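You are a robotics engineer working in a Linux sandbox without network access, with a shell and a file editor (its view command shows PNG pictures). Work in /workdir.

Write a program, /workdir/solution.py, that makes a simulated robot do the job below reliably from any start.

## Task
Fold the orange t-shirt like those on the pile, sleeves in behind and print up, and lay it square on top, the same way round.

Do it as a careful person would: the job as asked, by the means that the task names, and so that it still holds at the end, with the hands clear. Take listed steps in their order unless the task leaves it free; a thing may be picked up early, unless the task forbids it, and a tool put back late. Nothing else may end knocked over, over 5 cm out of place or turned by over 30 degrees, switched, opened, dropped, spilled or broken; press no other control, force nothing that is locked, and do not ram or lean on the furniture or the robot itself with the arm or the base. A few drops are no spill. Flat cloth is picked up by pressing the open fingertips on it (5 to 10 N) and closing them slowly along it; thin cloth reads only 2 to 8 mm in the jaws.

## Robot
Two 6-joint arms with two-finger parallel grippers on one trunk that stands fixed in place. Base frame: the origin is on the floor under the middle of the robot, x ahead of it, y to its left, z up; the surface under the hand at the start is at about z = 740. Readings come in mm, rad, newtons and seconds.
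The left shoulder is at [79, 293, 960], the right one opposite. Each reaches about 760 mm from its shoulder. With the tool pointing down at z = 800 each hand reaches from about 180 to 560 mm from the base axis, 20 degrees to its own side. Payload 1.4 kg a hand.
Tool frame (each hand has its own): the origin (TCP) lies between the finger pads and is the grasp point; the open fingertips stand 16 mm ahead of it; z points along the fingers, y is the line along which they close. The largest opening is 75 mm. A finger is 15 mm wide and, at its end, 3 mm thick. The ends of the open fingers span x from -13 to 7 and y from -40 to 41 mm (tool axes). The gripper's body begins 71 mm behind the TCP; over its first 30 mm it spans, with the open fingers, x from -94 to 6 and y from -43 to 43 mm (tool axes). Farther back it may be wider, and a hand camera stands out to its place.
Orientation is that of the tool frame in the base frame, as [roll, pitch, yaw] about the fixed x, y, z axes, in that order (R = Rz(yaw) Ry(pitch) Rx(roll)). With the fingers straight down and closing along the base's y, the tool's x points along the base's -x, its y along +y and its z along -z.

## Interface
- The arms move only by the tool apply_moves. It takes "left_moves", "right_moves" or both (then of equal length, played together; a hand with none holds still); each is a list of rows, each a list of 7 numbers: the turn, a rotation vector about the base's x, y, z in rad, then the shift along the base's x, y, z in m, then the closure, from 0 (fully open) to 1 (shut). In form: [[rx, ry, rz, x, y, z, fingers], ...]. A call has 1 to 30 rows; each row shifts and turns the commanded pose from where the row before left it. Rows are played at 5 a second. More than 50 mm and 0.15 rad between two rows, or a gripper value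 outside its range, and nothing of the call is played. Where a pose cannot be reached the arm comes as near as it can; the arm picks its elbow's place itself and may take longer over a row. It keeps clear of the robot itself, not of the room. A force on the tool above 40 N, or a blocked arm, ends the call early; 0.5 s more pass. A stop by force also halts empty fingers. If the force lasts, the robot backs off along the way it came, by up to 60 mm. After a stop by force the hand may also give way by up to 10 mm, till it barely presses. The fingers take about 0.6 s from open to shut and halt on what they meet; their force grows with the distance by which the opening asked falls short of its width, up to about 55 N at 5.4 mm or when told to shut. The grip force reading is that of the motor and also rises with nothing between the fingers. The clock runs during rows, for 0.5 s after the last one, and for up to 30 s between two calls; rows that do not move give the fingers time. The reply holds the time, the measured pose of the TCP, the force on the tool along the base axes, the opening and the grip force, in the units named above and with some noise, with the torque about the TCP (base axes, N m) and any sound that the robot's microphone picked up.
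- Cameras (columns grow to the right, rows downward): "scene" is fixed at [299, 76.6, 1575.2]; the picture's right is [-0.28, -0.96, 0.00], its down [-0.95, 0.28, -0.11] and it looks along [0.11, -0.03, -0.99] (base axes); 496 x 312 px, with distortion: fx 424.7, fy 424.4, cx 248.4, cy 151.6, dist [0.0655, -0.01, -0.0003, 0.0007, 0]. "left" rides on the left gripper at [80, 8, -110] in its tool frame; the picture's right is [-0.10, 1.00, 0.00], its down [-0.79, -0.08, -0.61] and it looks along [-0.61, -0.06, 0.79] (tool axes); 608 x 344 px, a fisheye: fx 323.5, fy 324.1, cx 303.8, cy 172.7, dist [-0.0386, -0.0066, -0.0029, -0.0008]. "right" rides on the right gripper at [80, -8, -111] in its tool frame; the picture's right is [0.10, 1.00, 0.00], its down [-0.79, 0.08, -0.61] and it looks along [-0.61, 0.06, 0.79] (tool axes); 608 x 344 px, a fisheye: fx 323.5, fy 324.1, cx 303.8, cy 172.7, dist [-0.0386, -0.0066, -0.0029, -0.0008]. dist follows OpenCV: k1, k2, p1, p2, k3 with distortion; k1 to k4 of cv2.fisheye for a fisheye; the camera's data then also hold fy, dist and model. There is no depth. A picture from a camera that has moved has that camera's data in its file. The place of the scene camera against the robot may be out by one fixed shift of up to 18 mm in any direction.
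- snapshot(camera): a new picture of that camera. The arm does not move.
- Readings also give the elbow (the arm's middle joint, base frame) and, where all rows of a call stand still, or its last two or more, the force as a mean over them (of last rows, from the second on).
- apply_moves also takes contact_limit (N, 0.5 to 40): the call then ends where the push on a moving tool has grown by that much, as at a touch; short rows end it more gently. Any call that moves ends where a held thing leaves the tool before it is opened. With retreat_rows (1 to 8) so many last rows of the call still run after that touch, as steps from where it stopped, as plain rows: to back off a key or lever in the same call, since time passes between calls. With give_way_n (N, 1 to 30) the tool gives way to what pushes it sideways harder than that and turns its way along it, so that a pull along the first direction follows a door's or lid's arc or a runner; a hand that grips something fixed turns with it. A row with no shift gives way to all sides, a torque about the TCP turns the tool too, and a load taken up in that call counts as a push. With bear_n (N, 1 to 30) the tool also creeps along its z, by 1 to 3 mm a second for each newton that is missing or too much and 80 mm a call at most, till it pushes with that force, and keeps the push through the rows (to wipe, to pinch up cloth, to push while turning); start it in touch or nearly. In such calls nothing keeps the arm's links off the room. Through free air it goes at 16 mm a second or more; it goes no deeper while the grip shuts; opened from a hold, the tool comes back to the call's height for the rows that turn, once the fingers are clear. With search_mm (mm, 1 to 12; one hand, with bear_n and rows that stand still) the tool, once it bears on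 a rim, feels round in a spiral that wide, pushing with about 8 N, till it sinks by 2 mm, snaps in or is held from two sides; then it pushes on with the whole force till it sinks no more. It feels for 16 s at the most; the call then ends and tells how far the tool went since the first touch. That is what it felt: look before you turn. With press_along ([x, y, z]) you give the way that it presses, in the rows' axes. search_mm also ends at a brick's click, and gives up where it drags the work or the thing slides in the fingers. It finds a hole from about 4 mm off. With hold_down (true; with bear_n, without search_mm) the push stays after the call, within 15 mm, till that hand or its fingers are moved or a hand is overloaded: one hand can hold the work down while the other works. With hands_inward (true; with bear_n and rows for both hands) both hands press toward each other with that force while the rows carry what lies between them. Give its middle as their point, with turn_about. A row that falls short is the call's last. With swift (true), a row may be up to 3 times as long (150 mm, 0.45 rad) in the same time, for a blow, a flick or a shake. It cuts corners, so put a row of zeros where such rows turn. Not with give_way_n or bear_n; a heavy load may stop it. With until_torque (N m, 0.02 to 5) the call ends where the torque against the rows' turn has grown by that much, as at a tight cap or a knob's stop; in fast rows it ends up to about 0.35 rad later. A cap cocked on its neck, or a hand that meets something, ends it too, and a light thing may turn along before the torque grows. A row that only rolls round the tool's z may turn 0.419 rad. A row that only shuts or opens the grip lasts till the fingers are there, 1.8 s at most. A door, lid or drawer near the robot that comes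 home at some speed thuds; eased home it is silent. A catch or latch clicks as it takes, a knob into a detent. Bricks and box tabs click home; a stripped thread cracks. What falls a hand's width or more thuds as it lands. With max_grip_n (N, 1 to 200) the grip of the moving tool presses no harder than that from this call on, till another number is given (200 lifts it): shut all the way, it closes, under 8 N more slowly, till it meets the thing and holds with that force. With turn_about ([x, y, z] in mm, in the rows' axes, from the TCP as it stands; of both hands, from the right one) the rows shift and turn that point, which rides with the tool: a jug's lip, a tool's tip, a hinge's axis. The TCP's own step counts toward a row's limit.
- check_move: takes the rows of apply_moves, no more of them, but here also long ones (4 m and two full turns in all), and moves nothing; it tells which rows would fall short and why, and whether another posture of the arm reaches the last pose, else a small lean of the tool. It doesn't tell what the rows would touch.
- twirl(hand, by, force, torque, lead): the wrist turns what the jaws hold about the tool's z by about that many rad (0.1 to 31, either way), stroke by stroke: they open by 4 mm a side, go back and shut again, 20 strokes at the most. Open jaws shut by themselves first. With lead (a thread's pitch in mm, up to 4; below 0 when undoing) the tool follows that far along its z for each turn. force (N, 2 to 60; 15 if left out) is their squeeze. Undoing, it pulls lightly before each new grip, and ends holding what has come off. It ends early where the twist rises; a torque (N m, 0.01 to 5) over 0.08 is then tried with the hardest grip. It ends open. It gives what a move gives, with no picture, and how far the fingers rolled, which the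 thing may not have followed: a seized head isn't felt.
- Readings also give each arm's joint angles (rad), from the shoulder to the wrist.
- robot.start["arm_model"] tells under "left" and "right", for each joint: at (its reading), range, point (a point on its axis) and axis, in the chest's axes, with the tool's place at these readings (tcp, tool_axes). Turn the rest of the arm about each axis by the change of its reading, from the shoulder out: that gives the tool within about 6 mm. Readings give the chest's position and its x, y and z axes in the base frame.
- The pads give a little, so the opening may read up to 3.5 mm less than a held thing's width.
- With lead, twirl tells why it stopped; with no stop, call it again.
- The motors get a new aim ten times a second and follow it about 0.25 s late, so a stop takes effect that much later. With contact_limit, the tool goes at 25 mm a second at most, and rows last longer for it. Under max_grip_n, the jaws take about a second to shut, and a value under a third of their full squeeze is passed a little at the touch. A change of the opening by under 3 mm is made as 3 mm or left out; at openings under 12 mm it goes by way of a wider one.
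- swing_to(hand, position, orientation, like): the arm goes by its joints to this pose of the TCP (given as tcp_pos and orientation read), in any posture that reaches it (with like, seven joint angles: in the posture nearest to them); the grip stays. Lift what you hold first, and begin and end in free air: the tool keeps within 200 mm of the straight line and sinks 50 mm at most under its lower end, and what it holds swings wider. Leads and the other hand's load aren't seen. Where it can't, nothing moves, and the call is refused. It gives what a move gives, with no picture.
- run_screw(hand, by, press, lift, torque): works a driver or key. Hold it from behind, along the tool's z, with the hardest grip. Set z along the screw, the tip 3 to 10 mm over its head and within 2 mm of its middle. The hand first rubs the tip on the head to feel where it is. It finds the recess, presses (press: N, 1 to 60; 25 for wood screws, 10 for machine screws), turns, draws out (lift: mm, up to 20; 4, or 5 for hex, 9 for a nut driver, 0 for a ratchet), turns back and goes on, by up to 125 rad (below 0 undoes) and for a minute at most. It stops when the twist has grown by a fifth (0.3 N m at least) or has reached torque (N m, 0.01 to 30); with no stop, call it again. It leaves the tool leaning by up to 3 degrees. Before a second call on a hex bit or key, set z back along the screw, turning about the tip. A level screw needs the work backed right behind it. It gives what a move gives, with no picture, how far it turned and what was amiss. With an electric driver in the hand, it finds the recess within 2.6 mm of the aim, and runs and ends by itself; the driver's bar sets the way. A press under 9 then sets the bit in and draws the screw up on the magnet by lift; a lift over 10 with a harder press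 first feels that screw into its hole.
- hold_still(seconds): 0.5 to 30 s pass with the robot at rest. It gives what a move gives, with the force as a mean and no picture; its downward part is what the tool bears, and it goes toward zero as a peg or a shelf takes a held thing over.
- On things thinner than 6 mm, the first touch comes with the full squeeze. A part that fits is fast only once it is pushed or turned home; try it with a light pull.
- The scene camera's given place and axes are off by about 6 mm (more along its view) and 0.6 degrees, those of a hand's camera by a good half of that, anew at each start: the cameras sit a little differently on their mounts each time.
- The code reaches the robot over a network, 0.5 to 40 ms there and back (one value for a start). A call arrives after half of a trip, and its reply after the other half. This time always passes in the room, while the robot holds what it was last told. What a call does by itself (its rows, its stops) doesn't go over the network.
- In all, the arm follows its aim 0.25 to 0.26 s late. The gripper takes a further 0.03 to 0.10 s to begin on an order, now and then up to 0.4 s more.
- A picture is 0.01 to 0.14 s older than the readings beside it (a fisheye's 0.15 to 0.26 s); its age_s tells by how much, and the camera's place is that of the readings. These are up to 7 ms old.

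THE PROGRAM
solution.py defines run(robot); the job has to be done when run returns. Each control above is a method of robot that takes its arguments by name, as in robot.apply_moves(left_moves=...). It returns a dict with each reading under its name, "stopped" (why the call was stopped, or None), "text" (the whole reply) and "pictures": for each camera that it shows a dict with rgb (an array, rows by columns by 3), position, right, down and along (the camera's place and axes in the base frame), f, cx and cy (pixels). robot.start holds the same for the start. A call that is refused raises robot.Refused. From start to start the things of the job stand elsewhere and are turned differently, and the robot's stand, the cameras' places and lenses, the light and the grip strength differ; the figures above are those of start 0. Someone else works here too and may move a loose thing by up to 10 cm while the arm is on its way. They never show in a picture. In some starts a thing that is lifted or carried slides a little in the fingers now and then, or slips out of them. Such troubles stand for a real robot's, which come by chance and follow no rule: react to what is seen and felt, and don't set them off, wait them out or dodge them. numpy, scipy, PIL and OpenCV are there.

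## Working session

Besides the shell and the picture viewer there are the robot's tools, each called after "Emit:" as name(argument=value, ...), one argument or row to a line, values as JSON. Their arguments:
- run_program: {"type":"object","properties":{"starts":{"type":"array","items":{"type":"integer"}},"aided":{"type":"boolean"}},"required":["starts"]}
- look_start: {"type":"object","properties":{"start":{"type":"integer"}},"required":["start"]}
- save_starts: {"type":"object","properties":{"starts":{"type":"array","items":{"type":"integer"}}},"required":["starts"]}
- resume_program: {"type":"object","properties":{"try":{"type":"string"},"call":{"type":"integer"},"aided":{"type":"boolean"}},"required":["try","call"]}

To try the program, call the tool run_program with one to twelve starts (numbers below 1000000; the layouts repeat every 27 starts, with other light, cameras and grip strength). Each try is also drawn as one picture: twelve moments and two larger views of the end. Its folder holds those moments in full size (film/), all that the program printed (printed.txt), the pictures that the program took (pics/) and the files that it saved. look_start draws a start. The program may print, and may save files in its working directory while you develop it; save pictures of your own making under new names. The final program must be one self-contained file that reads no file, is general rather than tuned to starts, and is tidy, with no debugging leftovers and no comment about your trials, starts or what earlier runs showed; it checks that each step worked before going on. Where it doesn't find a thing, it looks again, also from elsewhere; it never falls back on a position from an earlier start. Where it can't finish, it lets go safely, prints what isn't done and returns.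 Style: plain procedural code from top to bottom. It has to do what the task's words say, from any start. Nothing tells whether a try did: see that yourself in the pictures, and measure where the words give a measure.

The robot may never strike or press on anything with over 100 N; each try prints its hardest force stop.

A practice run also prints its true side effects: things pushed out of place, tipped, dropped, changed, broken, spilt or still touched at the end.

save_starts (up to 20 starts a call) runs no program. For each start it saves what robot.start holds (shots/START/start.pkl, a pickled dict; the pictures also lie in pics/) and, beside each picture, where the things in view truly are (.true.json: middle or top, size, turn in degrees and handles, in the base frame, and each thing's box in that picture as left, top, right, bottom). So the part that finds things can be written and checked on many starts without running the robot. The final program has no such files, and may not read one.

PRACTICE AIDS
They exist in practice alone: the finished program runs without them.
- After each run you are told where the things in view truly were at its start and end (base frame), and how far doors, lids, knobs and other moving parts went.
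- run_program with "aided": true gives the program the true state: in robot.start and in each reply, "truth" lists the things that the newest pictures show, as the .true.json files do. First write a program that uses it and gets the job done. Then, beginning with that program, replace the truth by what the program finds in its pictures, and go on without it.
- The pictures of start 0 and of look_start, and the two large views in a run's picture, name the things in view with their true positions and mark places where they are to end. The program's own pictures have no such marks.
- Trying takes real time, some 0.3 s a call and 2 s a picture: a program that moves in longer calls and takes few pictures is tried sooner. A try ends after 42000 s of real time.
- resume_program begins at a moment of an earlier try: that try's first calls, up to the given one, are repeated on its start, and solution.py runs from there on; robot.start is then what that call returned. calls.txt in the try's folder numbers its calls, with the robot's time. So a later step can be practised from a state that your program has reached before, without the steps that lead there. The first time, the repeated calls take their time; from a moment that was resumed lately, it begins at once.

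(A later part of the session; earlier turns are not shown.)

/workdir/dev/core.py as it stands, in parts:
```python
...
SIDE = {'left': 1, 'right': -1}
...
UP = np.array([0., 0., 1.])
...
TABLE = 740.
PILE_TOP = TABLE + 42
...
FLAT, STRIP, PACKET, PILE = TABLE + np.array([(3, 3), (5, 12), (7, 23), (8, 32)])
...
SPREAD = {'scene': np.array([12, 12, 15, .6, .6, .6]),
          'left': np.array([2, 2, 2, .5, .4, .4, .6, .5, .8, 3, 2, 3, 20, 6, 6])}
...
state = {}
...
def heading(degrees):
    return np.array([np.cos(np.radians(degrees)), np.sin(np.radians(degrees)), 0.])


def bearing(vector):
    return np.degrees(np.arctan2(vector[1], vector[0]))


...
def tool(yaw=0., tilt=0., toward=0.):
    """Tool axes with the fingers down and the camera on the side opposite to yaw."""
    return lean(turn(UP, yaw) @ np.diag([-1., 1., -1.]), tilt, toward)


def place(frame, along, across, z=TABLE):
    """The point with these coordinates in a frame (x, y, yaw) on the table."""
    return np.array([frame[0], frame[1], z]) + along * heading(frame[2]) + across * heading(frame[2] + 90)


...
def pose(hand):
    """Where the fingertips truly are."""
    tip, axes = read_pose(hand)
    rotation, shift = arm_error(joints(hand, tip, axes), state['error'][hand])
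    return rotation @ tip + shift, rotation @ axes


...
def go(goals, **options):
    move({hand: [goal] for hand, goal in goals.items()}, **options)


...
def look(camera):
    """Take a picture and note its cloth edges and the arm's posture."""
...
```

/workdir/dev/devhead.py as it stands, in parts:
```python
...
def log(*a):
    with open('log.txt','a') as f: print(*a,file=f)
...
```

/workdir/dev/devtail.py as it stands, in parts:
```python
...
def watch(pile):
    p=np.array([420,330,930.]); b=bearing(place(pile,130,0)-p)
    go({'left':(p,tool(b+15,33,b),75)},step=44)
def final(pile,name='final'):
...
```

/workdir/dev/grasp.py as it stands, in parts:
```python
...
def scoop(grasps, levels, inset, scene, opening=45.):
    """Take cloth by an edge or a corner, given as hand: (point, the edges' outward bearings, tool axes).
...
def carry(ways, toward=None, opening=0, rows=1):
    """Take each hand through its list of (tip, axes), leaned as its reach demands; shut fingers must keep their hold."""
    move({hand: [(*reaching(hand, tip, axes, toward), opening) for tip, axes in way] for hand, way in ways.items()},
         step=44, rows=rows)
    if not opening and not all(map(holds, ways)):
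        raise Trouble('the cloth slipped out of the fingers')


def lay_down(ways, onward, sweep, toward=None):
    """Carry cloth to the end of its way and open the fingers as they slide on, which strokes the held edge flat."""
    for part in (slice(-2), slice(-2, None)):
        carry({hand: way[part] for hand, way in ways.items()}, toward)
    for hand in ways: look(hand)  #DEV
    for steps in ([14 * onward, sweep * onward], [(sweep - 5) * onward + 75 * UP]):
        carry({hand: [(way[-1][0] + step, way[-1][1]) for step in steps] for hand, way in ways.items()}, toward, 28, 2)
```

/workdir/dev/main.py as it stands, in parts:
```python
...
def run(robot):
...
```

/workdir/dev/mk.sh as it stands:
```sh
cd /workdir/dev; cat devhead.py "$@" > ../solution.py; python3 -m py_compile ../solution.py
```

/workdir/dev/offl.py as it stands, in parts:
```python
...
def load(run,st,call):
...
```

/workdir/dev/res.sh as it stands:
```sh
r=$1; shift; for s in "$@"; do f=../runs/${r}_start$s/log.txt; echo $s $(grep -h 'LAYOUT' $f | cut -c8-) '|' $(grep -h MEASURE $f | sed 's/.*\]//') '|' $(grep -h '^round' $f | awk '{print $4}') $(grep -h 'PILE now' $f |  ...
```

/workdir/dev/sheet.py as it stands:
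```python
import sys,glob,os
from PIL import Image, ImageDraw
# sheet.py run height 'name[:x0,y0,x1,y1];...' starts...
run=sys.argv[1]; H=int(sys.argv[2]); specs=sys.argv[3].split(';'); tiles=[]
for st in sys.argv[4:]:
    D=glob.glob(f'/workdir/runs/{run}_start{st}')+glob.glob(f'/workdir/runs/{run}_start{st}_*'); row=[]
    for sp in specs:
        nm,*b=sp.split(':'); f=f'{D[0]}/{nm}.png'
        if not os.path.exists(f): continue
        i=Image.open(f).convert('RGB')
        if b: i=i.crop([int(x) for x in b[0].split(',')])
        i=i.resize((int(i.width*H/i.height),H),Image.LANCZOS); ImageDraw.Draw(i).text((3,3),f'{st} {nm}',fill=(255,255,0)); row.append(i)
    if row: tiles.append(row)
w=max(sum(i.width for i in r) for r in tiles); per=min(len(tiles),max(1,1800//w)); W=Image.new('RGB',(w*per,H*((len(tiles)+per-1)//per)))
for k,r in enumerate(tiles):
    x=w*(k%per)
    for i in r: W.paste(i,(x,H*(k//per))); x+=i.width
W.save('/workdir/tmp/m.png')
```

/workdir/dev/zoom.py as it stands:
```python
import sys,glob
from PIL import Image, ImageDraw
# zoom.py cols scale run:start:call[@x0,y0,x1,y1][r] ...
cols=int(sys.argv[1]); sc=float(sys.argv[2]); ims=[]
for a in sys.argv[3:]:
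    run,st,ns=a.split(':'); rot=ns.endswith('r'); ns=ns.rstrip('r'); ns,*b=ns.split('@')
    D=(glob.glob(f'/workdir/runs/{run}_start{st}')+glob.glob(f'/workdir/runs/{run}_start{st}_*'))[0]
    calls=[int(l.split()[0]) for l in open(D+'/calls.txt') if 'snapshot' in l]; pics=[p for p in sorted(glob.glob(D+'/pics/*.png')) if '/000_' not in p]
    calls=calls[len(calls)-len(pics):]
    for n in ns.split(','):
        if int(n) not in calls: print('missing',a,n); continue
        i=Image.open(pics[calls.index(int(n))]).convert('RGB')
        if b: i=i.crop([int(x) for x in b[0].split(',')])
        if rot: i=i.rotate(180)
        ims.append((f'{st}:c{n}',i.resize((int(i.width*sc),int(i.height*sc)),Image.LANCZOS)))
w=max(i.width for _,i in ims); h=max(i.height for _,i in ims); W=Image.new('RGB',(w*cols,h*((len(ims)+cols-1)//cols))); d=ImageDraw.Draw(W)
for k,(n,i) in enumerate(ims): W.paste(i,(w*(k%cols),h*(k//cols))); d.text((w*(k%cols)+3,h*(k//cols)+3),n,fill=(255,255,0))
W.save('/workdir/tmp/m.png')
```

Emit:
run_program(
  starts=[108,109,111,112,114,115,116,117,118,119,120,121],
  aided=true,
)

```text
start 108: the program ran to its end; ended at 220 s after 207 calls; force stops 0; side effects: none; picture: runs/018_start108/film.png
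truly, at the start (base frame, mm): orange t-shirt middle [529.0, -1.0, 742.0], its own corners (two of the hem, then the upper outer ends) [[313.0, -188.0, 742.0], [284.0, 144.0, 742.0], [621.0, 260.0, 743.0], [666.0, -243.0, 743.0]], the middle of its top edge [731.0, 17.0, 742.0], 100% lying open; folded orange t-shirt middle [452.0, -438.0, 771.0], turned -90.0 degrees; folded orange t-shirt middle [462.0, -435.0, 750.0], turned -93.0 degrees
truly, at the end (base frame, mm): orange t-shirt middle [449.0, -427.0, 797.0], its own corners (two of the hem, then the upper outer ends) [[514.0, -399.0, 793.0], [502.0, -461.0, 792.0], [527.0, -391.0, 783.0], [514.0, -443.0, 792.0]], the middle of its top edge [563.0, -404.0, 767.0], 27% lying open; folded orange t-shirt middle [444.0, -436.0, 771.0], turned -86.0 degrees; folded orange t-shirt middle [462.0, -435.0, 750.0], turned -93.0 degrees
Trouble in leaving the shirt square on the pile: it does not lie square on the pile
Trouble in leaving the shirt square on the pile: it does not lie square on the pile
Trouble in leaving the shirt square on the pile: it does not lie square on the pile
Not done: leaving the shirt square on the pile

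start 109: the program ran to its end; ended at 215 s after 198 calls; force stops 0; side effects: none; picture: runs/018_start109/film.png
truly, at the start (base frame, mm): orange t-shirt middle [456.0, -15.0, 742.0], its own corners (two of the hem, then the upper outer ends) [[227.0, -185.0, 742.0], [222.0, 148.0, 742.0], [567.0, 239.0, 743.0], [574.0, -266.0, 743.0]], the middle of its top edge [659.0, -12.0, 742.0], 100% lying open; folded orange t-shirt middle [452.0, -388.0, 771.0], turned -83.0 degrees; folded orange t-shirt middle [464.0, -379.0, 750.0], turned -86.0 degrees
truly, at the end (base frame, mm): orange t-shirt middle [465.0, -373.0, 796.0], its own corners (two of the hem, then the upper outer ends) [[521.0, -320.0, 783.0], [559.0, -421.0, 790.0], [511.0, -336.0, 800.0], [529.0, -355.0, 795.0]], the middle of its top edge [566.0, -317.0, 758.0], 28% lying open; folded orange t-shirt middle [433.0, -390.0, 771.0], turned -78.0 degrees; folded orange t-shirt middle [464.0, -379.0, 750.0], turned -86.0 degrees
Trouble in leaving the shirt square on the pile: it does not lie square on the pile
Trouble in leaving the shirt square on the pile: it does not lie square on the pile
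Trouble in leaving the shirt square on the pile: it does not lie square on the pile
Not done: leaving the shirt square on the pile

start 111: the program ran to its end; ended at 221 s after 207 calls; force stops 0; side effects: none; picture: runs/018_start111/film.png
truly, at the start (base frame, mm): orange t-shirt middle [475.0, -42.0, 742.0], its own corners (two of the hem, then the upper outer ends) [[223.0, -175.0, 742.0], [268.0, 155.0, 742.0], [623.0, 193.0, 743.0], [554.0, -307.0, 743.0]], the middle of its top edge [676.0, -69.0, 742.0], 100% lying open; folded orange t-shirt middle [448.0, -455.0, 771.0], turned -102.0 degrees; folded orange t-shirt middle [458.0, -456.0, 750.0], turned -105.0 degrees
truly, at the end (base frame, mm): orange t-shirt middle [466.0, -433.0, 795.0], its own corners (two of the hem, then the upper outer ends) [[539.0, -396.0, 783.0], [516.0, -524.0, 791.0], [544.0, -419.0, 784.0], [533.0, -441.0, 793.0]], the middle of its top edge [588.0, -420.0, 763.0], 27% lying open; folded orange t-shirt middle [431.0, -452.0, 771.0], turned -98.0 degrees; folded orange t-shirt middle [455.0, -456.0, 750.0], turned -105.0 degrees
Trouble in leaving the shirt square on the pile: it does not lie square on the pile
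Trouble in leaving the shirt square on the pile: it does not lie square on the pile
Trouble in leaving the shirt square on the pile: it does not lie square on the pile
Not done: leaving the shirt square on the pile

start 112: the program ran to its end; ended at 222 s after 207 calls; force stops 0; side effects: none; picture: runs/018_start112/film.png
truly, at the start (base frame, mm): orange t-shirt middle [440.0, 63.0, 742.0], its own corners (two of the hem, then the upper outer ends) [[203.0, -96.0, 742.0], [214.0, 237.0, 742.0], [563.0, 312.0, 743.0], [547.0, -193.0, 743.0]], the middle of its top edge [643.0, 57.0, 742.0], 100% lying open; folded orange t-shirt middle [333.0, -307.0, 771.0], turned -114.0 degrees; folded orange t-shirt middle [342.0, -303.0, 750.0], turned -117.0 degrees
truly, at the end (base frame, mm): orange t-shirt middle [340.0, -276.0, 794.0], its own corners (two of the hem, then the upper outer ends) [[395.0, -287.0, 783.0], [402.0, -353.0, 790.0], [401.0, -249.0, 784.0], [410.0, -287.0, 806.0]], the middle of its top edge [468.0, -277.0, 791.0], 29% lying open; folded orange t-shirt middle [326.0, -304.0, 771.0], turned -113.0 degrees; folded orange t-shirt middle [342.0, -302.0, 750.0], turned -117.0 degrees
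Trouble in leaving the shirt square on the pile: it does not lie square on the pile
Trouble in leaving the shirt square on the pile: it does not lie square on the pile
Trouble in leaving the shirt square on the pile: it does not lie square on the pile
Not done: leaving the shirt square on the pile

start 114: the program ran to its end; ended at 228 s after 200 calls; force stops 0; side effects: none; picture: runs/018_start114/film.png
truly, at the start (base frame, mm): orange t-shirt middle [473.0, 43.0, 742.0], its own corners (two of the hem, then the upper outer ends) [[268.0, -156.0, 742.0], [220.0, 174.0, 742.0], [550.0, 309.0, 743.0], [624.0, -190.0, 743.0]], the middle of its top edge [674.0, 73.0, 742.0], 100% lying open; folded orange t-shirt middle [395.0, -462.0, 771.0], turned -58.0 degrees; folded orange t-shirt middle [401.0, -457.0, 750.0], turned -61.0 degrees
truly, at the end (base frame, mm): orange t-shirt middle [386.0, -434.0, 795.0], its own corners (two of the hem, then the upper outer ends) [[391.0, -360.0, 799.0], [505.0, -459.0, 789.0], [401.0, -363.0, 788.0], [454.0, -407.0, 789.0]], the middle of its top edge [469.0, -361.0, 756.0], 28% lying open; folded orange t-shirt middle [376.0, -476.0, 771.0], turned -56.0 degrees; folded orange t-shirt middle [395.0, -461.0, 750.0], turned -60.0 degrees
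Trouble in leaving the shirt square on the pile: it does not lie square on the pile
Trouble in leaving the shirt square on the pile: it does not lie square on the pile
Trouble in leaving the shirt square on the pile: it does not lie square on the pile
Not done: leaving the shirt square on the pile

start 115: the program ran to its end; ended at 222 s after 207 calls; force stops 0; side effects: none; picture: runs/018_start115/film.png
truly, at the start (base frame, mm): orange t-shirt middle [524.0, 19.0, 742.0], its own corners (two of the hem, then the upper outer ends) [[275.0, -120.0, 742.0], [313.0, 211.0, 742.0], [667.0, 257.0, 743.0], [610.0, -244.0, 743.0]], the middle of its top edge [726.0, -4.0, 742.0], 100% lying open; folded orange t-shirt middle [420.0, -399.0, 771.0], turned -101.0 degrees; folded orange t-shirt middle [430.0, -401.0, 750.0], turned -103.0 degrees
truly, at the end (base frame, mm): orange t-shirt middle [430.0, -372.0, 795.0], its own corners (two of the hem, then the upper outer ends) [[488.0, -365.0, 783.0], [501.0, -449.0, 796.0], [524.0, -357.0, 790.0], [498.0, -363.0, 798.0]], the middle of its top edge [544.0, -322.0, 760.0], 29% lying open; folded orange t-shirt middle [418.0, -398.0, 771.0], turned -100.0 degrees; folded orange t-shirt middle [430.0, -401.0, 750.0], turned -103.0 degrees
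Trouble in leaving the shirt square on the pile: it does not lie square on the pile
Trouble in leaving the shirt square on the pile: it does not lie square on the pile
Trouble in leaving the shirt square on the pile: it does not lie square on the pile
Not done: leaving the shirt square on the pile

start 116: the program ran to its end; ended at 216 s after 192 calls; force stops 0; side effects: none; picture: runs/018_start116/film.png
truly, at the start (base frame, mm): orange t-shirt middle [449.0, 44.0, 742.0], its own corners (two of the hem, then the upper outer ends) [[194.0, -84.0, 742.0], [246.0, 245.0, 742.0], [602.0, 275.0, 743.0], [523.0, -223.0, 743.0]], the middle of its top edge [649.0, 12.0, 742.0], 100% lying open; folded orange t-shirt middle [354.0, -437.0, 771.0], turned -69.0 degrees; folded orange t-shirt middle [362.0, -428.0, 750.0], turned -72.0 degrees
truly, at the end (base frame, mm): orange t-shirt middle [342.0, -411.0, 796.0], its own corners (two of the hem, then the upper outer ends) [[402.0, -388.0, 783.0], [435.0, -444.0, 797.0], [399.0, -335.0, 783.0], [407.0, -381.0, 794.0]], the middle of its top edge [437.0, -331.0, 760.0], 28% lying open; folded orange t-shirt middle [338.0, -443.0, 771.0], turned -68.0 degrees; folded orange t-shirt middle [357.0, -430.0, 750.0], turned -72.0 degrees
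Trouble in leaving the shirt square on the pile: it does not lie square on the pile
Trouble in leaving the shirt square on the pile: it does not lie square on the pile
Trouble in leaving the shirt square on the pile: it does not lie square on the pile
Not done: leaving the shirt square on the pile

start 117: the program ran to its end; ended at 224 s after 204 calls; force stops 0; side effects: none; picture: runs/018_start117/film.png
truly, at the start (base frame, mm): orange t-shirt middle [486.0, 3.0, 742.0], its own corners (two of the hem, then the upper outer ends) [[311.0, -223.0, 742.0], [217.0, 97.0, 742.0], [524.0, 277.0, 743.0], [668.0, -207.0, 743.0]], the middle of its top edge [680.0, 60.0, 742.0], 100% lying open; folded orange t-shirt middle [433.0, -415.0, 771.0], turned -73.0 degrees; folded orange t-shirt middle [442.0, -404.0, 750.0], turned -76.0 degrees
truly, at the end (base frame, mm): orange t-shirt middle [417.0, -399.0, 794.0], its own corners (two of the hem, then the upper outer ends) [[466.0, -356.0, 796.0], [513.0, -470.0, 796.0], [454.0, -349.0, 795.0], [476.0, -377.0, 793.0]], the middle of its top edge [523.0, -328.0, 782.0], 32% lying open; folded orange t-shirt middle [433.0, -415.0, 771.0], turned -73.0 degrees; folded orange t-shirt middle [442.0, -404.0, 750.0], turned -76.0 degrees
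Trouble in leaving the shirt square on the pile: it does not lie square on the pile
Trouble in leaving the shirt square on the pile: it does not lie square on the pile
Trouble in leaving the shirt square on the pile: it does not lie square on the pile
Not done: leaving the shirt square on the pile

start 118: the program ran to its end; ended at 207 s after 195 calls; force stops 0; side effects: none; picture: runs/018_start118/film.png
truly, at the start (base frame, mm): orange t-shirt middle [513.0, 11.0, 742.0], its own corners (two of the hem, then the upper outer ends) [[337.0, -214.0, 742.0], [244.0, 106.0, 742.0], [553.0, 285.0, 743.0], [693.0, -200.0, 743.0]], the middle of its top edge [708.0, 67.0, 742.0], 100% lying open; folded orange t-shirt middle [450.0, -448.0, 771.0], turned -98.0 degrees; folded orange t-shirt middle [460.0, -452.0, 750.0], turned -101.0 degrees
truly, at the end (base frame, mm): orange t-shirt middle [449.0, -436.0, 795.0], its own corners (two of the hem, then the upper outer ends) [[529.0, -401.0, 790.0], [511.0, -501.0, 795.0], [483.0, -409.0, 803.0], [506.0, -443.0, 801.0]], the middle of its top edge [558.0, -416.0, 769.0], 30% lying open; folded orange t-shirt middle [436.0, -443.0, 771.0], turned -95.0 degrees; folded orange t-shirt middle [457.0, -451.0, 750.0], turned -100.0 degrees
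Trouble in leaving the shirt square on the pile: it does not lie square on the pile
Trouble in leaving the shirt square on the pile: it does not lie square on the pile
Trouble in leaving the shirt square on the pile: it does not lie square on the pile
Not done: leaving the shirt square on the pile

start 119: the program ran to its end; ended at 203 s after 181 calls; force stops 0; side effects: none; picture: runs/018_start119/film.png
truly, at the start (base frame, mm): orange t-shirt middle [453.0, 130.0, 742.0], its own corners (two of the hem, then the upper outer ends) [[197.0, 4.0, 742.0], [252.0, 333.0, 742.0], [608.0, 360.0, 743.0], [524.0, -138.0, 743.0]], the middle of its top edge [653.0, 96.0, 742.0], 100% lying open; folded orange t-shirt middle [461.0, -357.0, 771.0], turned -104.0 degrees; folded orange t-shirt middle [470.0, -357.0, 750.0], turned -107.0 degrees
truly, at the end (base frame, mm): orange t-shirt middle [459.0, -342.0, 795.0], its own corners (two of the hem, then the upper outer ends) [[548.0, -297.0, 783.0], [548.0, -426.0, 792.0], [515.0, -315.0, 803.0], [514.0, -359.0, 795.0]], the middle of its top edge [578.0, -324.0, 791.0], 29% lying open; folded orange t-shirt middle [451.0, -354.0, 771.0], turned -103.0 degrees; folded orange t-shirt middle [469.0, -356.0, 750.0], turned -107.0 degrees
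The shirt lies folded on the pile.

start 120: the program ran to its end; ended at 216 s after 192 calls; force stops 0; side effects: none; picture: runs/018_start120/film.png
truly, at the start (base frame, mm): orange t-shirt middle [496.0, 42.0, 742.0], its own corners (two of the hem, then the upper outer ends) [[235.0, -74.0, 742.0], [303.0, 252.0, 742.0], [660.0, 266.0, 743.0], [557.0, -229.0, 743.0]], the middle of its top edge [695.0, 1.0, 742.0], 100% lying open; folded orange t-shirt middle [501.0, -375.0, 771.0], turned -96.0 degrees; folded orange t-shirt middle [511.0, -378.0, 750.0], turned -99.0 degrees
truly, at the end (base frame, mm): orange t-shirt middle [500.0, -351.0, 793.0], its own corners (two of the hem, then the upper outer ends) [[555.0, -286.0, 762.0], [565.0, -401.0, 795.0], [550.0, -333.0, 787.0], [575.0, -367.0, 796.0]], the middle of its top edge [622.0, -328.0, 757.0], 29% lying open; folded orange t-shirt middle [490.0, -386.0, 771.0], turned -100.0 degrees; folded orange t-shirt middle [507.0, -387.0, 750.0], turned -106.0 degrees
Trouble in leaving the shirt square on the pile: it does not lie square on the pile
Trouble in leaving the shirt square on the pile: it does not lie square on the pile
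Trouble in leaving the shirt square on the pile: it does not lie square on the pile
Not done: leaving the shirt square on the pile

start 121: the program ran to its end; ended at 217 s after 198 calls; force stops 0; side effects: none; picture: runs/018_start121/film.png
truly, at the start (base frame, mm): orange t-shirt middle [438.0, -129.0, 742.0], its own corners (two of the hem, then the upper outer ends) [[251.0, -344.0, 742.0], [175.0, -19.0, 742.0], [492.0, 143.0, 743.0], [607.0, -348.0, 743.0]], the middle of its top edge [635.0, -82.0, 742.0], 100% lying open; folded orange t-shirt middle [382.0, -509.0, 771.0], turned -82.0 degrees; folded orange t-shirt middle [394.0, -499.0, 750.0], turned -85.0 degrees
truly, at the end (base frame, mm): orange t-shirt middle [391.0, -491.0, 797.0], its own corners (two of the hem, then the upper outer ends) [[466.0, -418.0, 783.0], [473.0, -559.0, 791.0], [425.0, -468.0, 805.0], [458.0, -477.0, 787.0]], the middle of its top edge [499.0, -460.0, 762.0], 28% lying open; folded orange t-shirt middle [381.0, -509.0, 771.0], turned -82.0 degrees; folded orange t-shirt middle [394.0, -499.0, 750.0], turned -85.0 degrees
Trouble in leaving the shirt square on the pile: it does not lie square on the pile
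Trouble in leaving the shirt square on the pile: it does not lie square on the pile
Trouble in leaving the shirt square on the pile: it does not lie square on the pile
Not done: leaving the shirt square on the pile
```

```bash
cd /workdir/dev; S="108 109 111 112 114 115 116 117 118 119 120 121"; sh res.sh 018 $S; python3 sheet.py 018 205 'packet:0,0,400,400;flipped:0,0,400,400;final' $S
```

```text
108 0 105 15 0 | 425 178 214 184 237 189 237 189 | 140 [-15. -6.] 3.7 [[6,45],[18,-58],[235,-96],[217,119]] neck [235. 24.] top 823.0
109 1 105 15 30 | 429 192 209 207 235 207 238 208 | 150 [-17. -3.] 4.4 [[22,35],[72,-86],[278,-46],[213,133]] neck [260. 44.] top 822.0
111 3 85 15 0 | 428 190 213 192 238 213 232 215 | 145 [-11. -1.] 3.9 [[23,43],[55,-61],[267,-57],[216,143]] neck [266. 54.] top 825.0
112 4 105 15 0 | 428 191 211 204 244 196 242 196 | 200 [ 3. -6.] 2.2 [[45,-67],[252,-26],[176,159],[-6,48]] neck [235. 80.] top 823.0
114 6 85 15 0 | 428 179 213 193 233 184 235 185 | 200 [-21. 13.] 2.0 [[36,84],[58,-60],[262,-55],[229,143]] neck [256. 43.] top 821.0
115 7 105 15 30 | 420 189 208 193 225 209 217 211 | 170 [5. 3.] 0.7 [[-11,36],[63,-74],[270,-11],[169,156]] neck [225. 97.] top 822.0
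116 8 85 15 30 | 428 179 211 193 242 207 241 208 | 200 [-5. -7.] 2.4 [[6,57],[52,-60],[266,-40],[198,148]] neck [248. 67.] top 829.0
117 9 105 15 0 | 426 190 212 195 239 213 239 213 | 180 [ 8. 10.] -0.3 [[-9,67],[16,-73],[241,-50],[182,138]] neck [226. 57.] top 823.0
118 10 85 15 30 | 426 185 203 198 228 211 228 210 | 145 [-6. 2.] 2.3 [[20,59],[44,-84],[251,-66],[200,133]] neck [234. 38.] top 822.0
119 11 85 15 0 | 426 189 205 201 233 215 218 214 | 140 [-6. 3.] 0.8 [[-3,64],[48,-89],[253,-46],[190,125]] neck [231. 58.] top 821.0
120 12 85 15 30 | 420 184 213 195 237 195 222 205 | 110 [-10. -4.] -4.2 [[-3,79],[43,-65],[264,-20],[181,162]] neck [234. 80.] top 820.0
121 13 105 15 30 | 425 185 213 198 235 212 237 212 | 195 [-0. 3.] -0.1 [[1,23],[37,-74],[252,-60],[208,140]] neck [238. 32.] top 825.0
```

View /workdir/tmp/m.png

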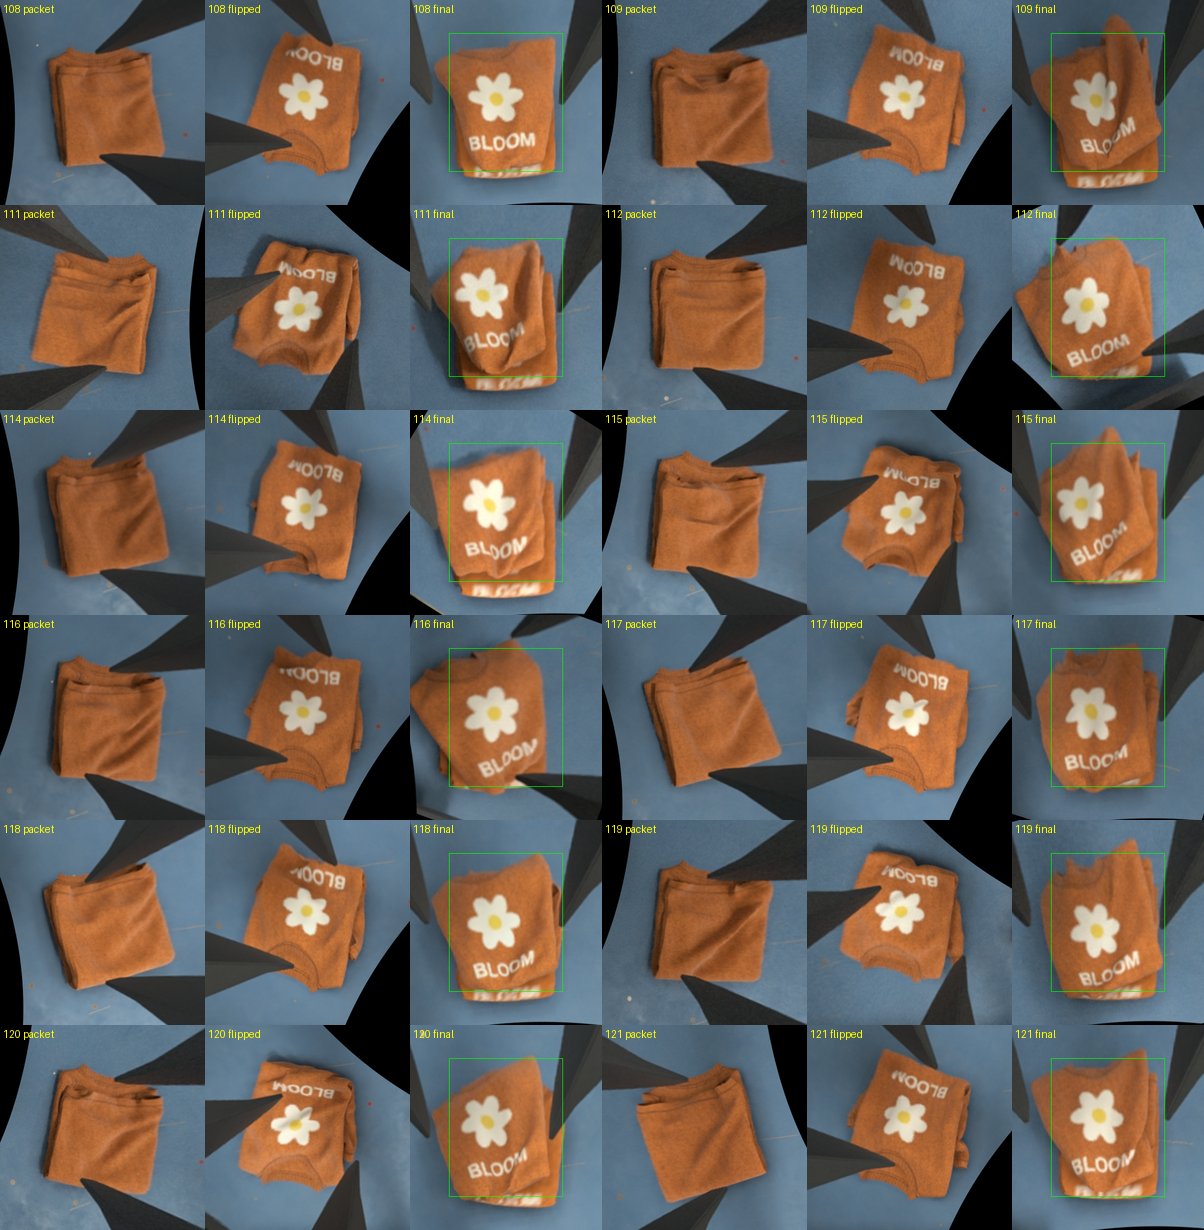

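```bash
cd /workdir/dev; cat > aft.py <<'E'
import re,subprocess,sys
a=[]; run=sys.argv[1]
for st in sys.argv[2:]:
    L=open(f'/workdir/runs/{run}_start{st}/log.txt').read().split('\n'); t=[int(re.findall(r'c(\d+) ',l)[0]) for l in L if ' take_to_pile ' in l]; s=[int(re.findall(r'c(\d+) ',l)[0]) for l in L if ' scoop ' in l]
    a.append(f'{run}:{st}:{s[-1]-1},'+','.join(str(k+2) for k in t[:7]))
subprocess.run(['python3','zoom.py','4','.66']+a)
E
python3 aft.py 018 108 115 117; grep -E 'held|offset|take_to_pile' ../runs/018_start108/log.txt | tail -16 | cut -c1-110
```

```text
   offset right 0.1309661059736451
   held left 26 7.4
   held right 26 4.3
   offset left 2.398083300131577
   offset right 7.172394703213799
   held left 26 4.8
   held right 27 6.0
   offset right -8.179902655895392
   held right 9 3.6
 c157 take_to_pile t=176/1830 |r [ 624 -133  777] e=[-7  0  5] re=1 tilt=26 op=3.6
 c160 take_to_pile t=177/1882 |r [ 691 -247  779] e=[-2 -2 -6] re=1 tilt=35 op=3.6
 c163 take_to_pile t=179/1928 |r [ 725 -368  795] e=[4 1 9] re=1 tilt=44 op=3.6
 c166 take_to_pile t=180/1990 |r [ 684 -487  805] e=[ -5   4 -27] re=2 tilt=40 op=3.6
 c169 take_to_pile t=183/2076 |r [ 574 -500  850] e=[ 2 -5  5] re=2 tilt=20 op=3.6
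 c172 take_to_pile t=185/2152 |r [ 484 -429  852] e=[5 0 7] re=1 tilt=16 op=3.6
 c175 take_to_pile t=186/2180 |r [ 447 -432  847] e=[ 0 -2  2] re=1 tilt=15 op=3.6
```

View /workdir/tmp/m.png

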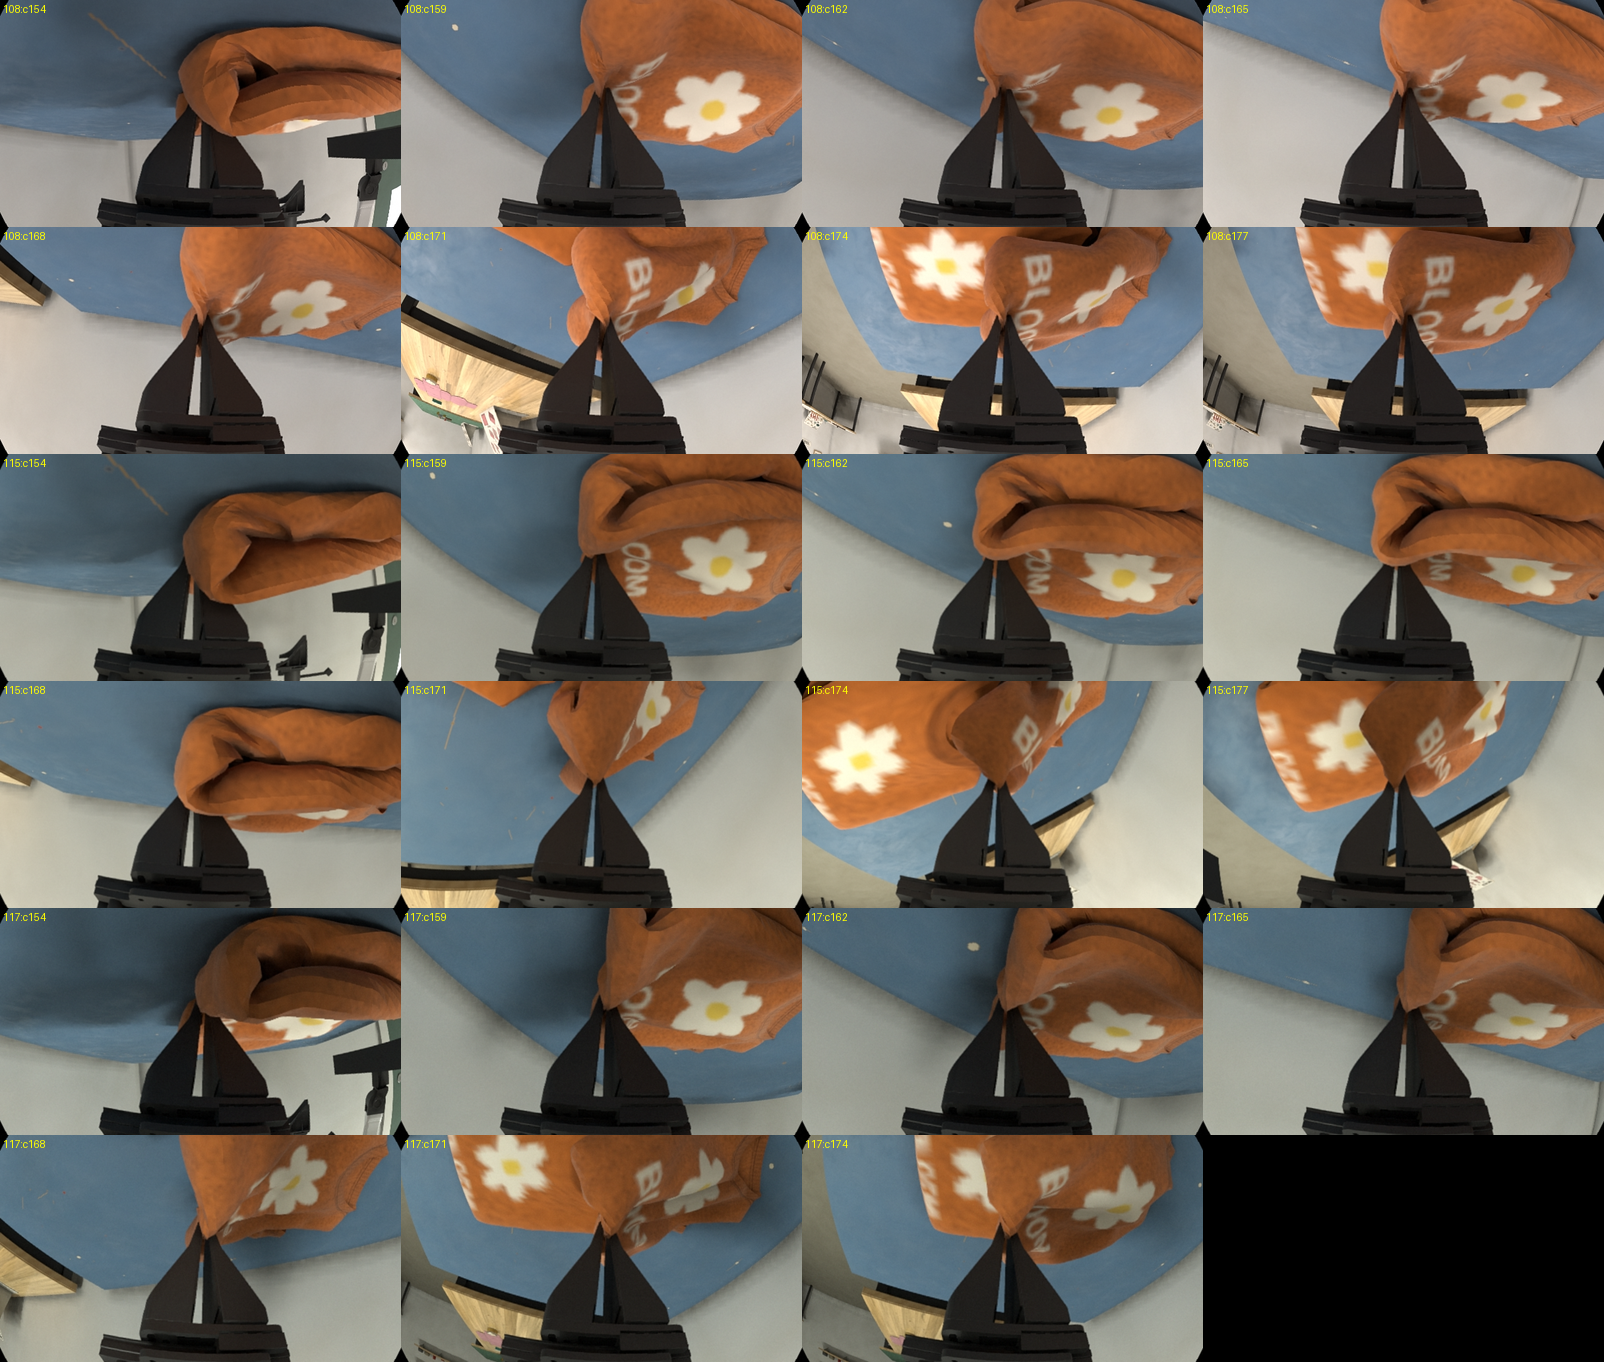

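```bash
cd /workdir/dev; for s in 108 109 111 112 114 115 116 117 118 119 120 121; do echo $s $(grep -h KEEP ../runs/018_start$s/log.txt | cut -c6-) $(grep -h held ../runs/018_start$s/log.txt | tail -3 | awk '{print $3"/"$4}'); done
cat > rhead.py <<'E'


def resume(robot, pkl):
    d = pickle.load(open(pkl, 'rb'))
    state.update(robot=robot, reading=robot.start, error=d['error'], opening={h: 75 for h in SIDE}, tints={c: [] for c in SPREAD}, n=d['n'], t0=time.time(), shirt=d['frame'], pile=d['pile'], shots=[])
    return d
def observe(target, p, hand='left', tilt=33):
    p = np.array(p, float); b = bearing(target - p)
    go({hand: (p, tool(b, tilt, b), 75)}, step=44)
def shot(*cams):
    for c in cams:
        v = look(c); state['shots'].append(v['rgb'][::-1, ::-1][20:260, 150:460] if c == 'left' else cv2.resize(v['rgb'][:, 80:524], (310, 240), interpolation=cv2.INTER_AREA) if c == 'right' else cv2.resize(v['rgb'][:, 46:450], (310, 240)))
    S = state['shots'] + [np.zeros((240, 310, 3), np.uint8)] * (-len(state['shots']) % 6)
    cv2.imwrite('seq.png', np.vstack([np.hstack(S[k:k + 6]) for k in range(0, len(S), 6)])[..., ::-1])
E
cat > e11.py <<'E'


def run(robot):
    d = resume(robot, '/workdir/runs/018_start108/half.pkl')
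    packet, pile, length = d['frame'], d['pile'], 229
    deep = 46
    observe(place(packet, 40, 0), (330, 330, 860))
    grasp = place(packet, 0, 0), [packet[2] + 180], tool(packet[2] + 90, 9, packet[2])
    start = scoop({'right': grasp}, PACKET, deep, look('scene'), 75)[1]['right']
    shot('left', 'right')
    hang = length - deep + 20
    for z, x in ((90, 0), (hang, 0)):
        carry({'right': [(start * [1, 1, 0] + [x, 0, TABLE + z], tool(packet[2] + 90))]})
        shot('left', 'right')
    top = place(pile, 235, 0, PILE_TOP + hang)
    a = pose('right')[0]
    carry({'right': [(a + k * (top - a) + UP * 30 * np.sin(np.pi * k), tool(packet[2] + 90 + k * (pile[2] - packet[2] - 180))) for k in np.linspace(0, 1, 13)[1:]]})
    watch(pile)
    shot('left', 'right')
    way = [(p, tool(pile[2] - 90)) for p in np.linspace(top, place(pile, deep - 16, 0, PILE_TOP + 22), 9)[1:]]
    carry({'right': way[:4]}); shot('left', 'right')
    carry({'right': way[4:-1]}); shot('left')
    lay_down({'right': way[-3:][1:] + way[-1:]}, -heading(pile[2]), 60); shot('left')
    final(pile)
E
sed '/^def run(robot)/,$d' main.py > main_norun.py; sh mk.sh core.py grasp.py main_norun.py devtail.py rhead.py e11.py
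```

```text
108 sides call 75 half call 100 flipped call 127 flipped call 145 26/4.8 27/6.0 9/3.6
109 sides call 75 half call 100 flipped call 127 flipped call 139 26/6.2 27/7.4 1/2.1
111 sides call 75 half call 100 flipped call 127 flipped call 145 27/6.6 25/6.6 2/2.1
112 sides call 75 half call 100 flipped call 127 flipped call 145 26/7.2 24/6.3 6/3.2
114 sides call 77 half call 102 flipped call 129 flipped call 141 25/6.9 29/7.3 2/2.0
115 sides call 75 half call 100 flipped call 127 flipped call 145 28/7.2 26/7.0 5/2.5
116 sides call 69 half call 94 flipped call 121 flipped call 133 22/7.2 25/8.0 9/3.0
117 sides call 75 half call 100 flipped call 127 flipped call 145 22/4.7 26/5.5 9/3.1
118 sides call 69 half call 94 flipped call 121 flipped call 133 24/5.0 27/7.9 9/3.0
119 sides call 69 half call 94 flipped call 121 flipped call 133 27/8.1 24/6.4 6/3.2
120 sides call 69 half call 94 flipped call 121 flipped call 133 29/6.7 27/6.3 3/3.2
121 sides call 72 half call 97 flipped call 124 flipped call 136 22/5.9 20/3.2 5/2.1
```

```bash
cd /workdir/dev; for s in 109 114; do grep -E 'scoop|held|offset|!!' ../runs/018_start$s/log.txt | tail -10 | cut -c1-150; done;  grep -E 'scoop|held|offset|!!' ../runs/018_start109/log.txt | tail -21 | head -11 | cut -c1-150; python3 zoom.py 3 .8 018:109:144,148,150 018:114:146,150,152
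```

```text
 c112 scoop t=120/1119 |l [440  26 755] e=[ -8   7 -23] re=2 tilt=36 op=6.2 |r [454 -74 759] e=[ -9  -6 -23] re=3 tilt=36 op=7.4
 c140 scoop t=158/1500 |r [550 -78 836] e=[ 0 -4  3] re=1 tilt=39 op=40.0
 c141 scoop t=159/1502 |r [550 -74 795] e=[ 1  0 -3] re=0 tilt=37 op=40.0
 c142 scoop t=160/1503 |r [551 -73 787] e=[2 1 5] re=0 tilt=38 op=40.0
   offset right -0.7560419672238987
 c145 scoop t=161/1514 |r [551 -73 755] e=[3 0 3] re=1 tilt=38 op=39.9
 c146 scoop t=162/1559 |r [551 -73 754] e=[ 0  0 -1] re=0 tilt=38 op=39.9
 c147 scoop t=164/1610 |r [551 -65 754] e=[18  2  0] re=4 tilt=41 op=2.1
   held right 1 2.1
 c149 scoop t=165/1639 |r [538 -64 755] e=[-13   1 -25] re=2 tilt=40 op=2.0
 c114 scoop t=130/1184 |l [448  78 759] e=[ -9   6 -22] re=3 tilt=36 op=6.9 |r [472 -22 754] e=[ -5  -3 -23] re=2 tilt=36 op=7.1
 c142 scoop t=170/1536 |r [550 -55 838] e=[ 3 -2  5] re=1 tilt=54 op=40.0
 c143 scoop t=171/1538 |r [546 -52 794] e=[-2  0 -4] re=1 tilt=54 op=40.0
 c144 scoop t=172/1552 |r [547 -51 780] e=[ 0  1 -2] re=0 tilt=54 op=40.0
   offset right None
 c147 scoop t=173/1575 |r [552 -50 759] e=[4 2 7] re=1 tilt=54 op=40.0
 c148 scoop t=174/1615 |r [551 -50 749] e=[ 0  0 -9] re=0 tilt=54 op=40.0
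 c149 scoop t=176/1666 |r [547 -45 750] e=[14  2  1] re=4 tilt=57 op=2.0
   held right 2 2.0
 c151 scoop t=176/1695 |r [534 -45 751] e=[-12  -1 -25] re=3 tilt=56 op=2.0
 c87 scoop t=89/624 |l [231  60 756] e=[  0   5 -15] re=2 tilt=26 op=3.6 |r [237 -98 762] e=[ -1  -6 -13] re=2 tilt=26 op=4.3
 c101 scoop t=113/913 |l [424  37 837] e=[-4  4  4] re=2 tilt=34 op=39.0 |r [424 -92 835] e=[-7 -9  2] re=1 tilt=34 op=40.0
 c102 scoop t=114/915 |l [434  27 802] e=[ 6 -6  4] re=1 tilt=36 op=39.0 |r [434 -82 799] e=[2 1 1] re=0 tilt=35 op=40.0
 c103 scoop t=115/921 |l [425  32 782] e=[-2  0  0] re=1 tilt=34 op=39.0 |r [435 -78 786] e=[4 5 4] re=1 tilt=35 op=40.0
   offset left 6.4062450153975625
   offset right -5.387507672553419
 c107 scoop t=116/940 |l [424  32 754] e=[3 0 2] re=1 tilt=35 op=39.0 |r [438 -80 754] e=[1 3 2] re=1 tilt=35 op=40.0
 c108 scoop t=117/987 |l [426  30 749] e=[ 2 -2 -4] re=1 tilt=36 op=39.0 |r [438 -79 753] e=[ 0  1 -1] re=0 tilt=35 op=40.0
 c109 scoop t=119/1075 |l [447  19 752] e=[  3 -12   3] re=3 tilt=38 op=6.2 |r [463 -68 756] e=[ 7 11  3] re=3 tilt=38 op=7.4
   held left 26 6.2
   held right 27 7.4
missing 018:109:144,148,150 150
missing 018:114:146,150,152 152
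```

View /workdir/tmp/m.png

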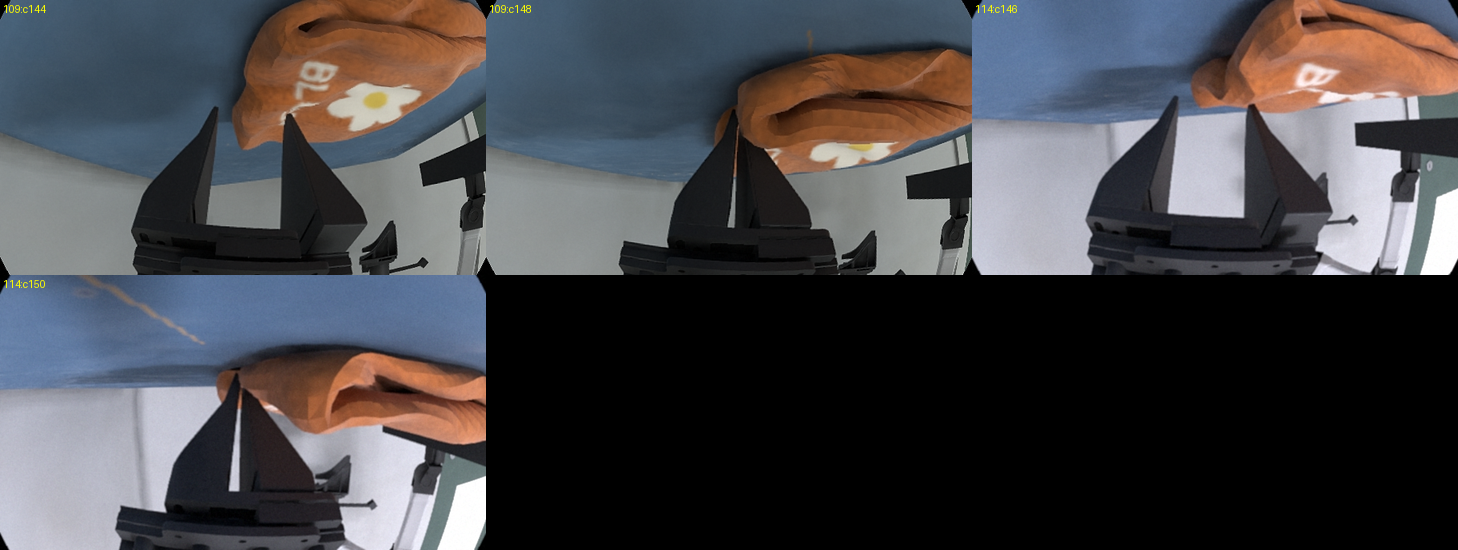

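Emit:
resume_program(
  try="018_start108",
  call=100,
  aided=true,
)

```text
start 108: the program ran to its end; ended at 153 s after 43 calls; force stops 0; side effects: none; picture: runs/019_start108/film.png
truly, at the start (base frame, mm): orange t-shirt middle [529.0, -1.0, 742.0], its own corners (two of the hem, then the upper outer ends) [[313.0, -188.0, 742.0], [284.0, 144.0, 742.0], [621.0, 260.0, 743.0], [666.0, -243.0, 743.0]], the middle of its top edge [731.0, 17.0, 742.0], 100% lying open; folded orange t-shirt middle [452.0, -438.0, 771.0], turned -90.0 degrees; folded orange t-shirt middle [462.0, -435.0, 750.0], turned -93.0 degrees
truly, at the end (base frame, mm): orange t-shirt middle [460.0, -438.0, 800.0], its own corners (two of the hem, then the upper outer ends) [[504.0, -362.0, 791.0], [510.0, -483.0, 791.0], [517.0, -419.0, 783.0], [521.0, -467.0, 804.0]], the middle of its top edge [558.0, -448.0, 794.0], 27% lying open; folded orange t-shirt middle [452.0, -438.0, 771.0], turned -90.0 degrees; folded orange t-shirt middle [462.0, -435.0, 750.0], turned -93.0 degrees
```

```bash
cd /workdir/dev; grep -E 'scoop|held|offset|!!|RESULT|PILE|lay_down' ../runs/019_start108/log.txt | cut -c1-150; cat > seq.py <<'E'
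import sys,glob,os
from PIL import Image, ImageDraw
A=[]
for r in sys.argv[1:]:
  for D in sorted(glob.glob(f'/workdir/runs/{r}*')):
    i=Image.open(D+'/seq.png').convert('RGB')
    if os.path.exists(D+'/final.png'):
        f=Image.open(D+'/final.png').resize((226,240)); i.paste(f,(i.width-270,i.height-240))
    ImageDraw.Draw(i).text((3,3),D[-12:],fill=(255,255,0)); A.append(i)
W=Image.new('RGB',(max(a.width for a in A),sum(a.height for a in A))); y=0
for a in A: W.paste(a,(0,y)); y+=a.height
W.save('/workdir/tmp/m.png')
E
python3 seq.py 019
```

```text
 c103 scoop t=118/9 |r [446  -9 838] e=[ 0 -1  5] re=1 tilt=10 op=74.9
 c104 scoop t=119/10 |r [447  -6 799] e=[1 3 1] re=0 tilt=9 op=74.9
 c105 scoop t=120/11 |r [446  -7 786] e=[0 1 4] re=1 tilt=10 op=74.9
   offset right 5.851094484194617
 c108 scoop t=121/17 |r [441 -11 750] e=[ 1 -2 -2] re=1 tilt=9 op=74.9
 c109 scoop t=122/38 |r [442 -11 742] e=[ 1  0 -7] re=0 tilt=9 op=74.9
 c110 scoop t=124/64 |r [480  -5 740] e=[ 1  2 -2] re=1 tilt=10 op=4.3
   held right 48 4.3
 c112 scoop t=125/76 |r [475  -9 743] e=[ -5  -4 -23] re=1 tilt=9 op=4.3
 c131 lay_down t=142/274 |r [ 401 -438  827] e=[-2  0  1] re=0 tilt=0 op=4.1
 c132 lay_down t=142/289 |r [ 377 -438  802] e=[ 0 -1 -2] re=0 tilt=0 op=4.1
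 c134 lay_down t=144/307 |r [ 312 -434  804] e=[-4  4  0] re=1 tilt=1 op=28.1
 c135 lay_down t=145/311 |r [ 318 -438  875] e=[-4  0 -4] re=0 tilt=0 op=28.1
PILE now in seen frame [-9. -0.] -0.3 771.0
RESULT corners [[30, 85], [30, -79], [230, -71], [222, 78]] own [[166, 76], [172, -45], [180, 19], [184, -29]] neck [220. -10.] top 829.0
```

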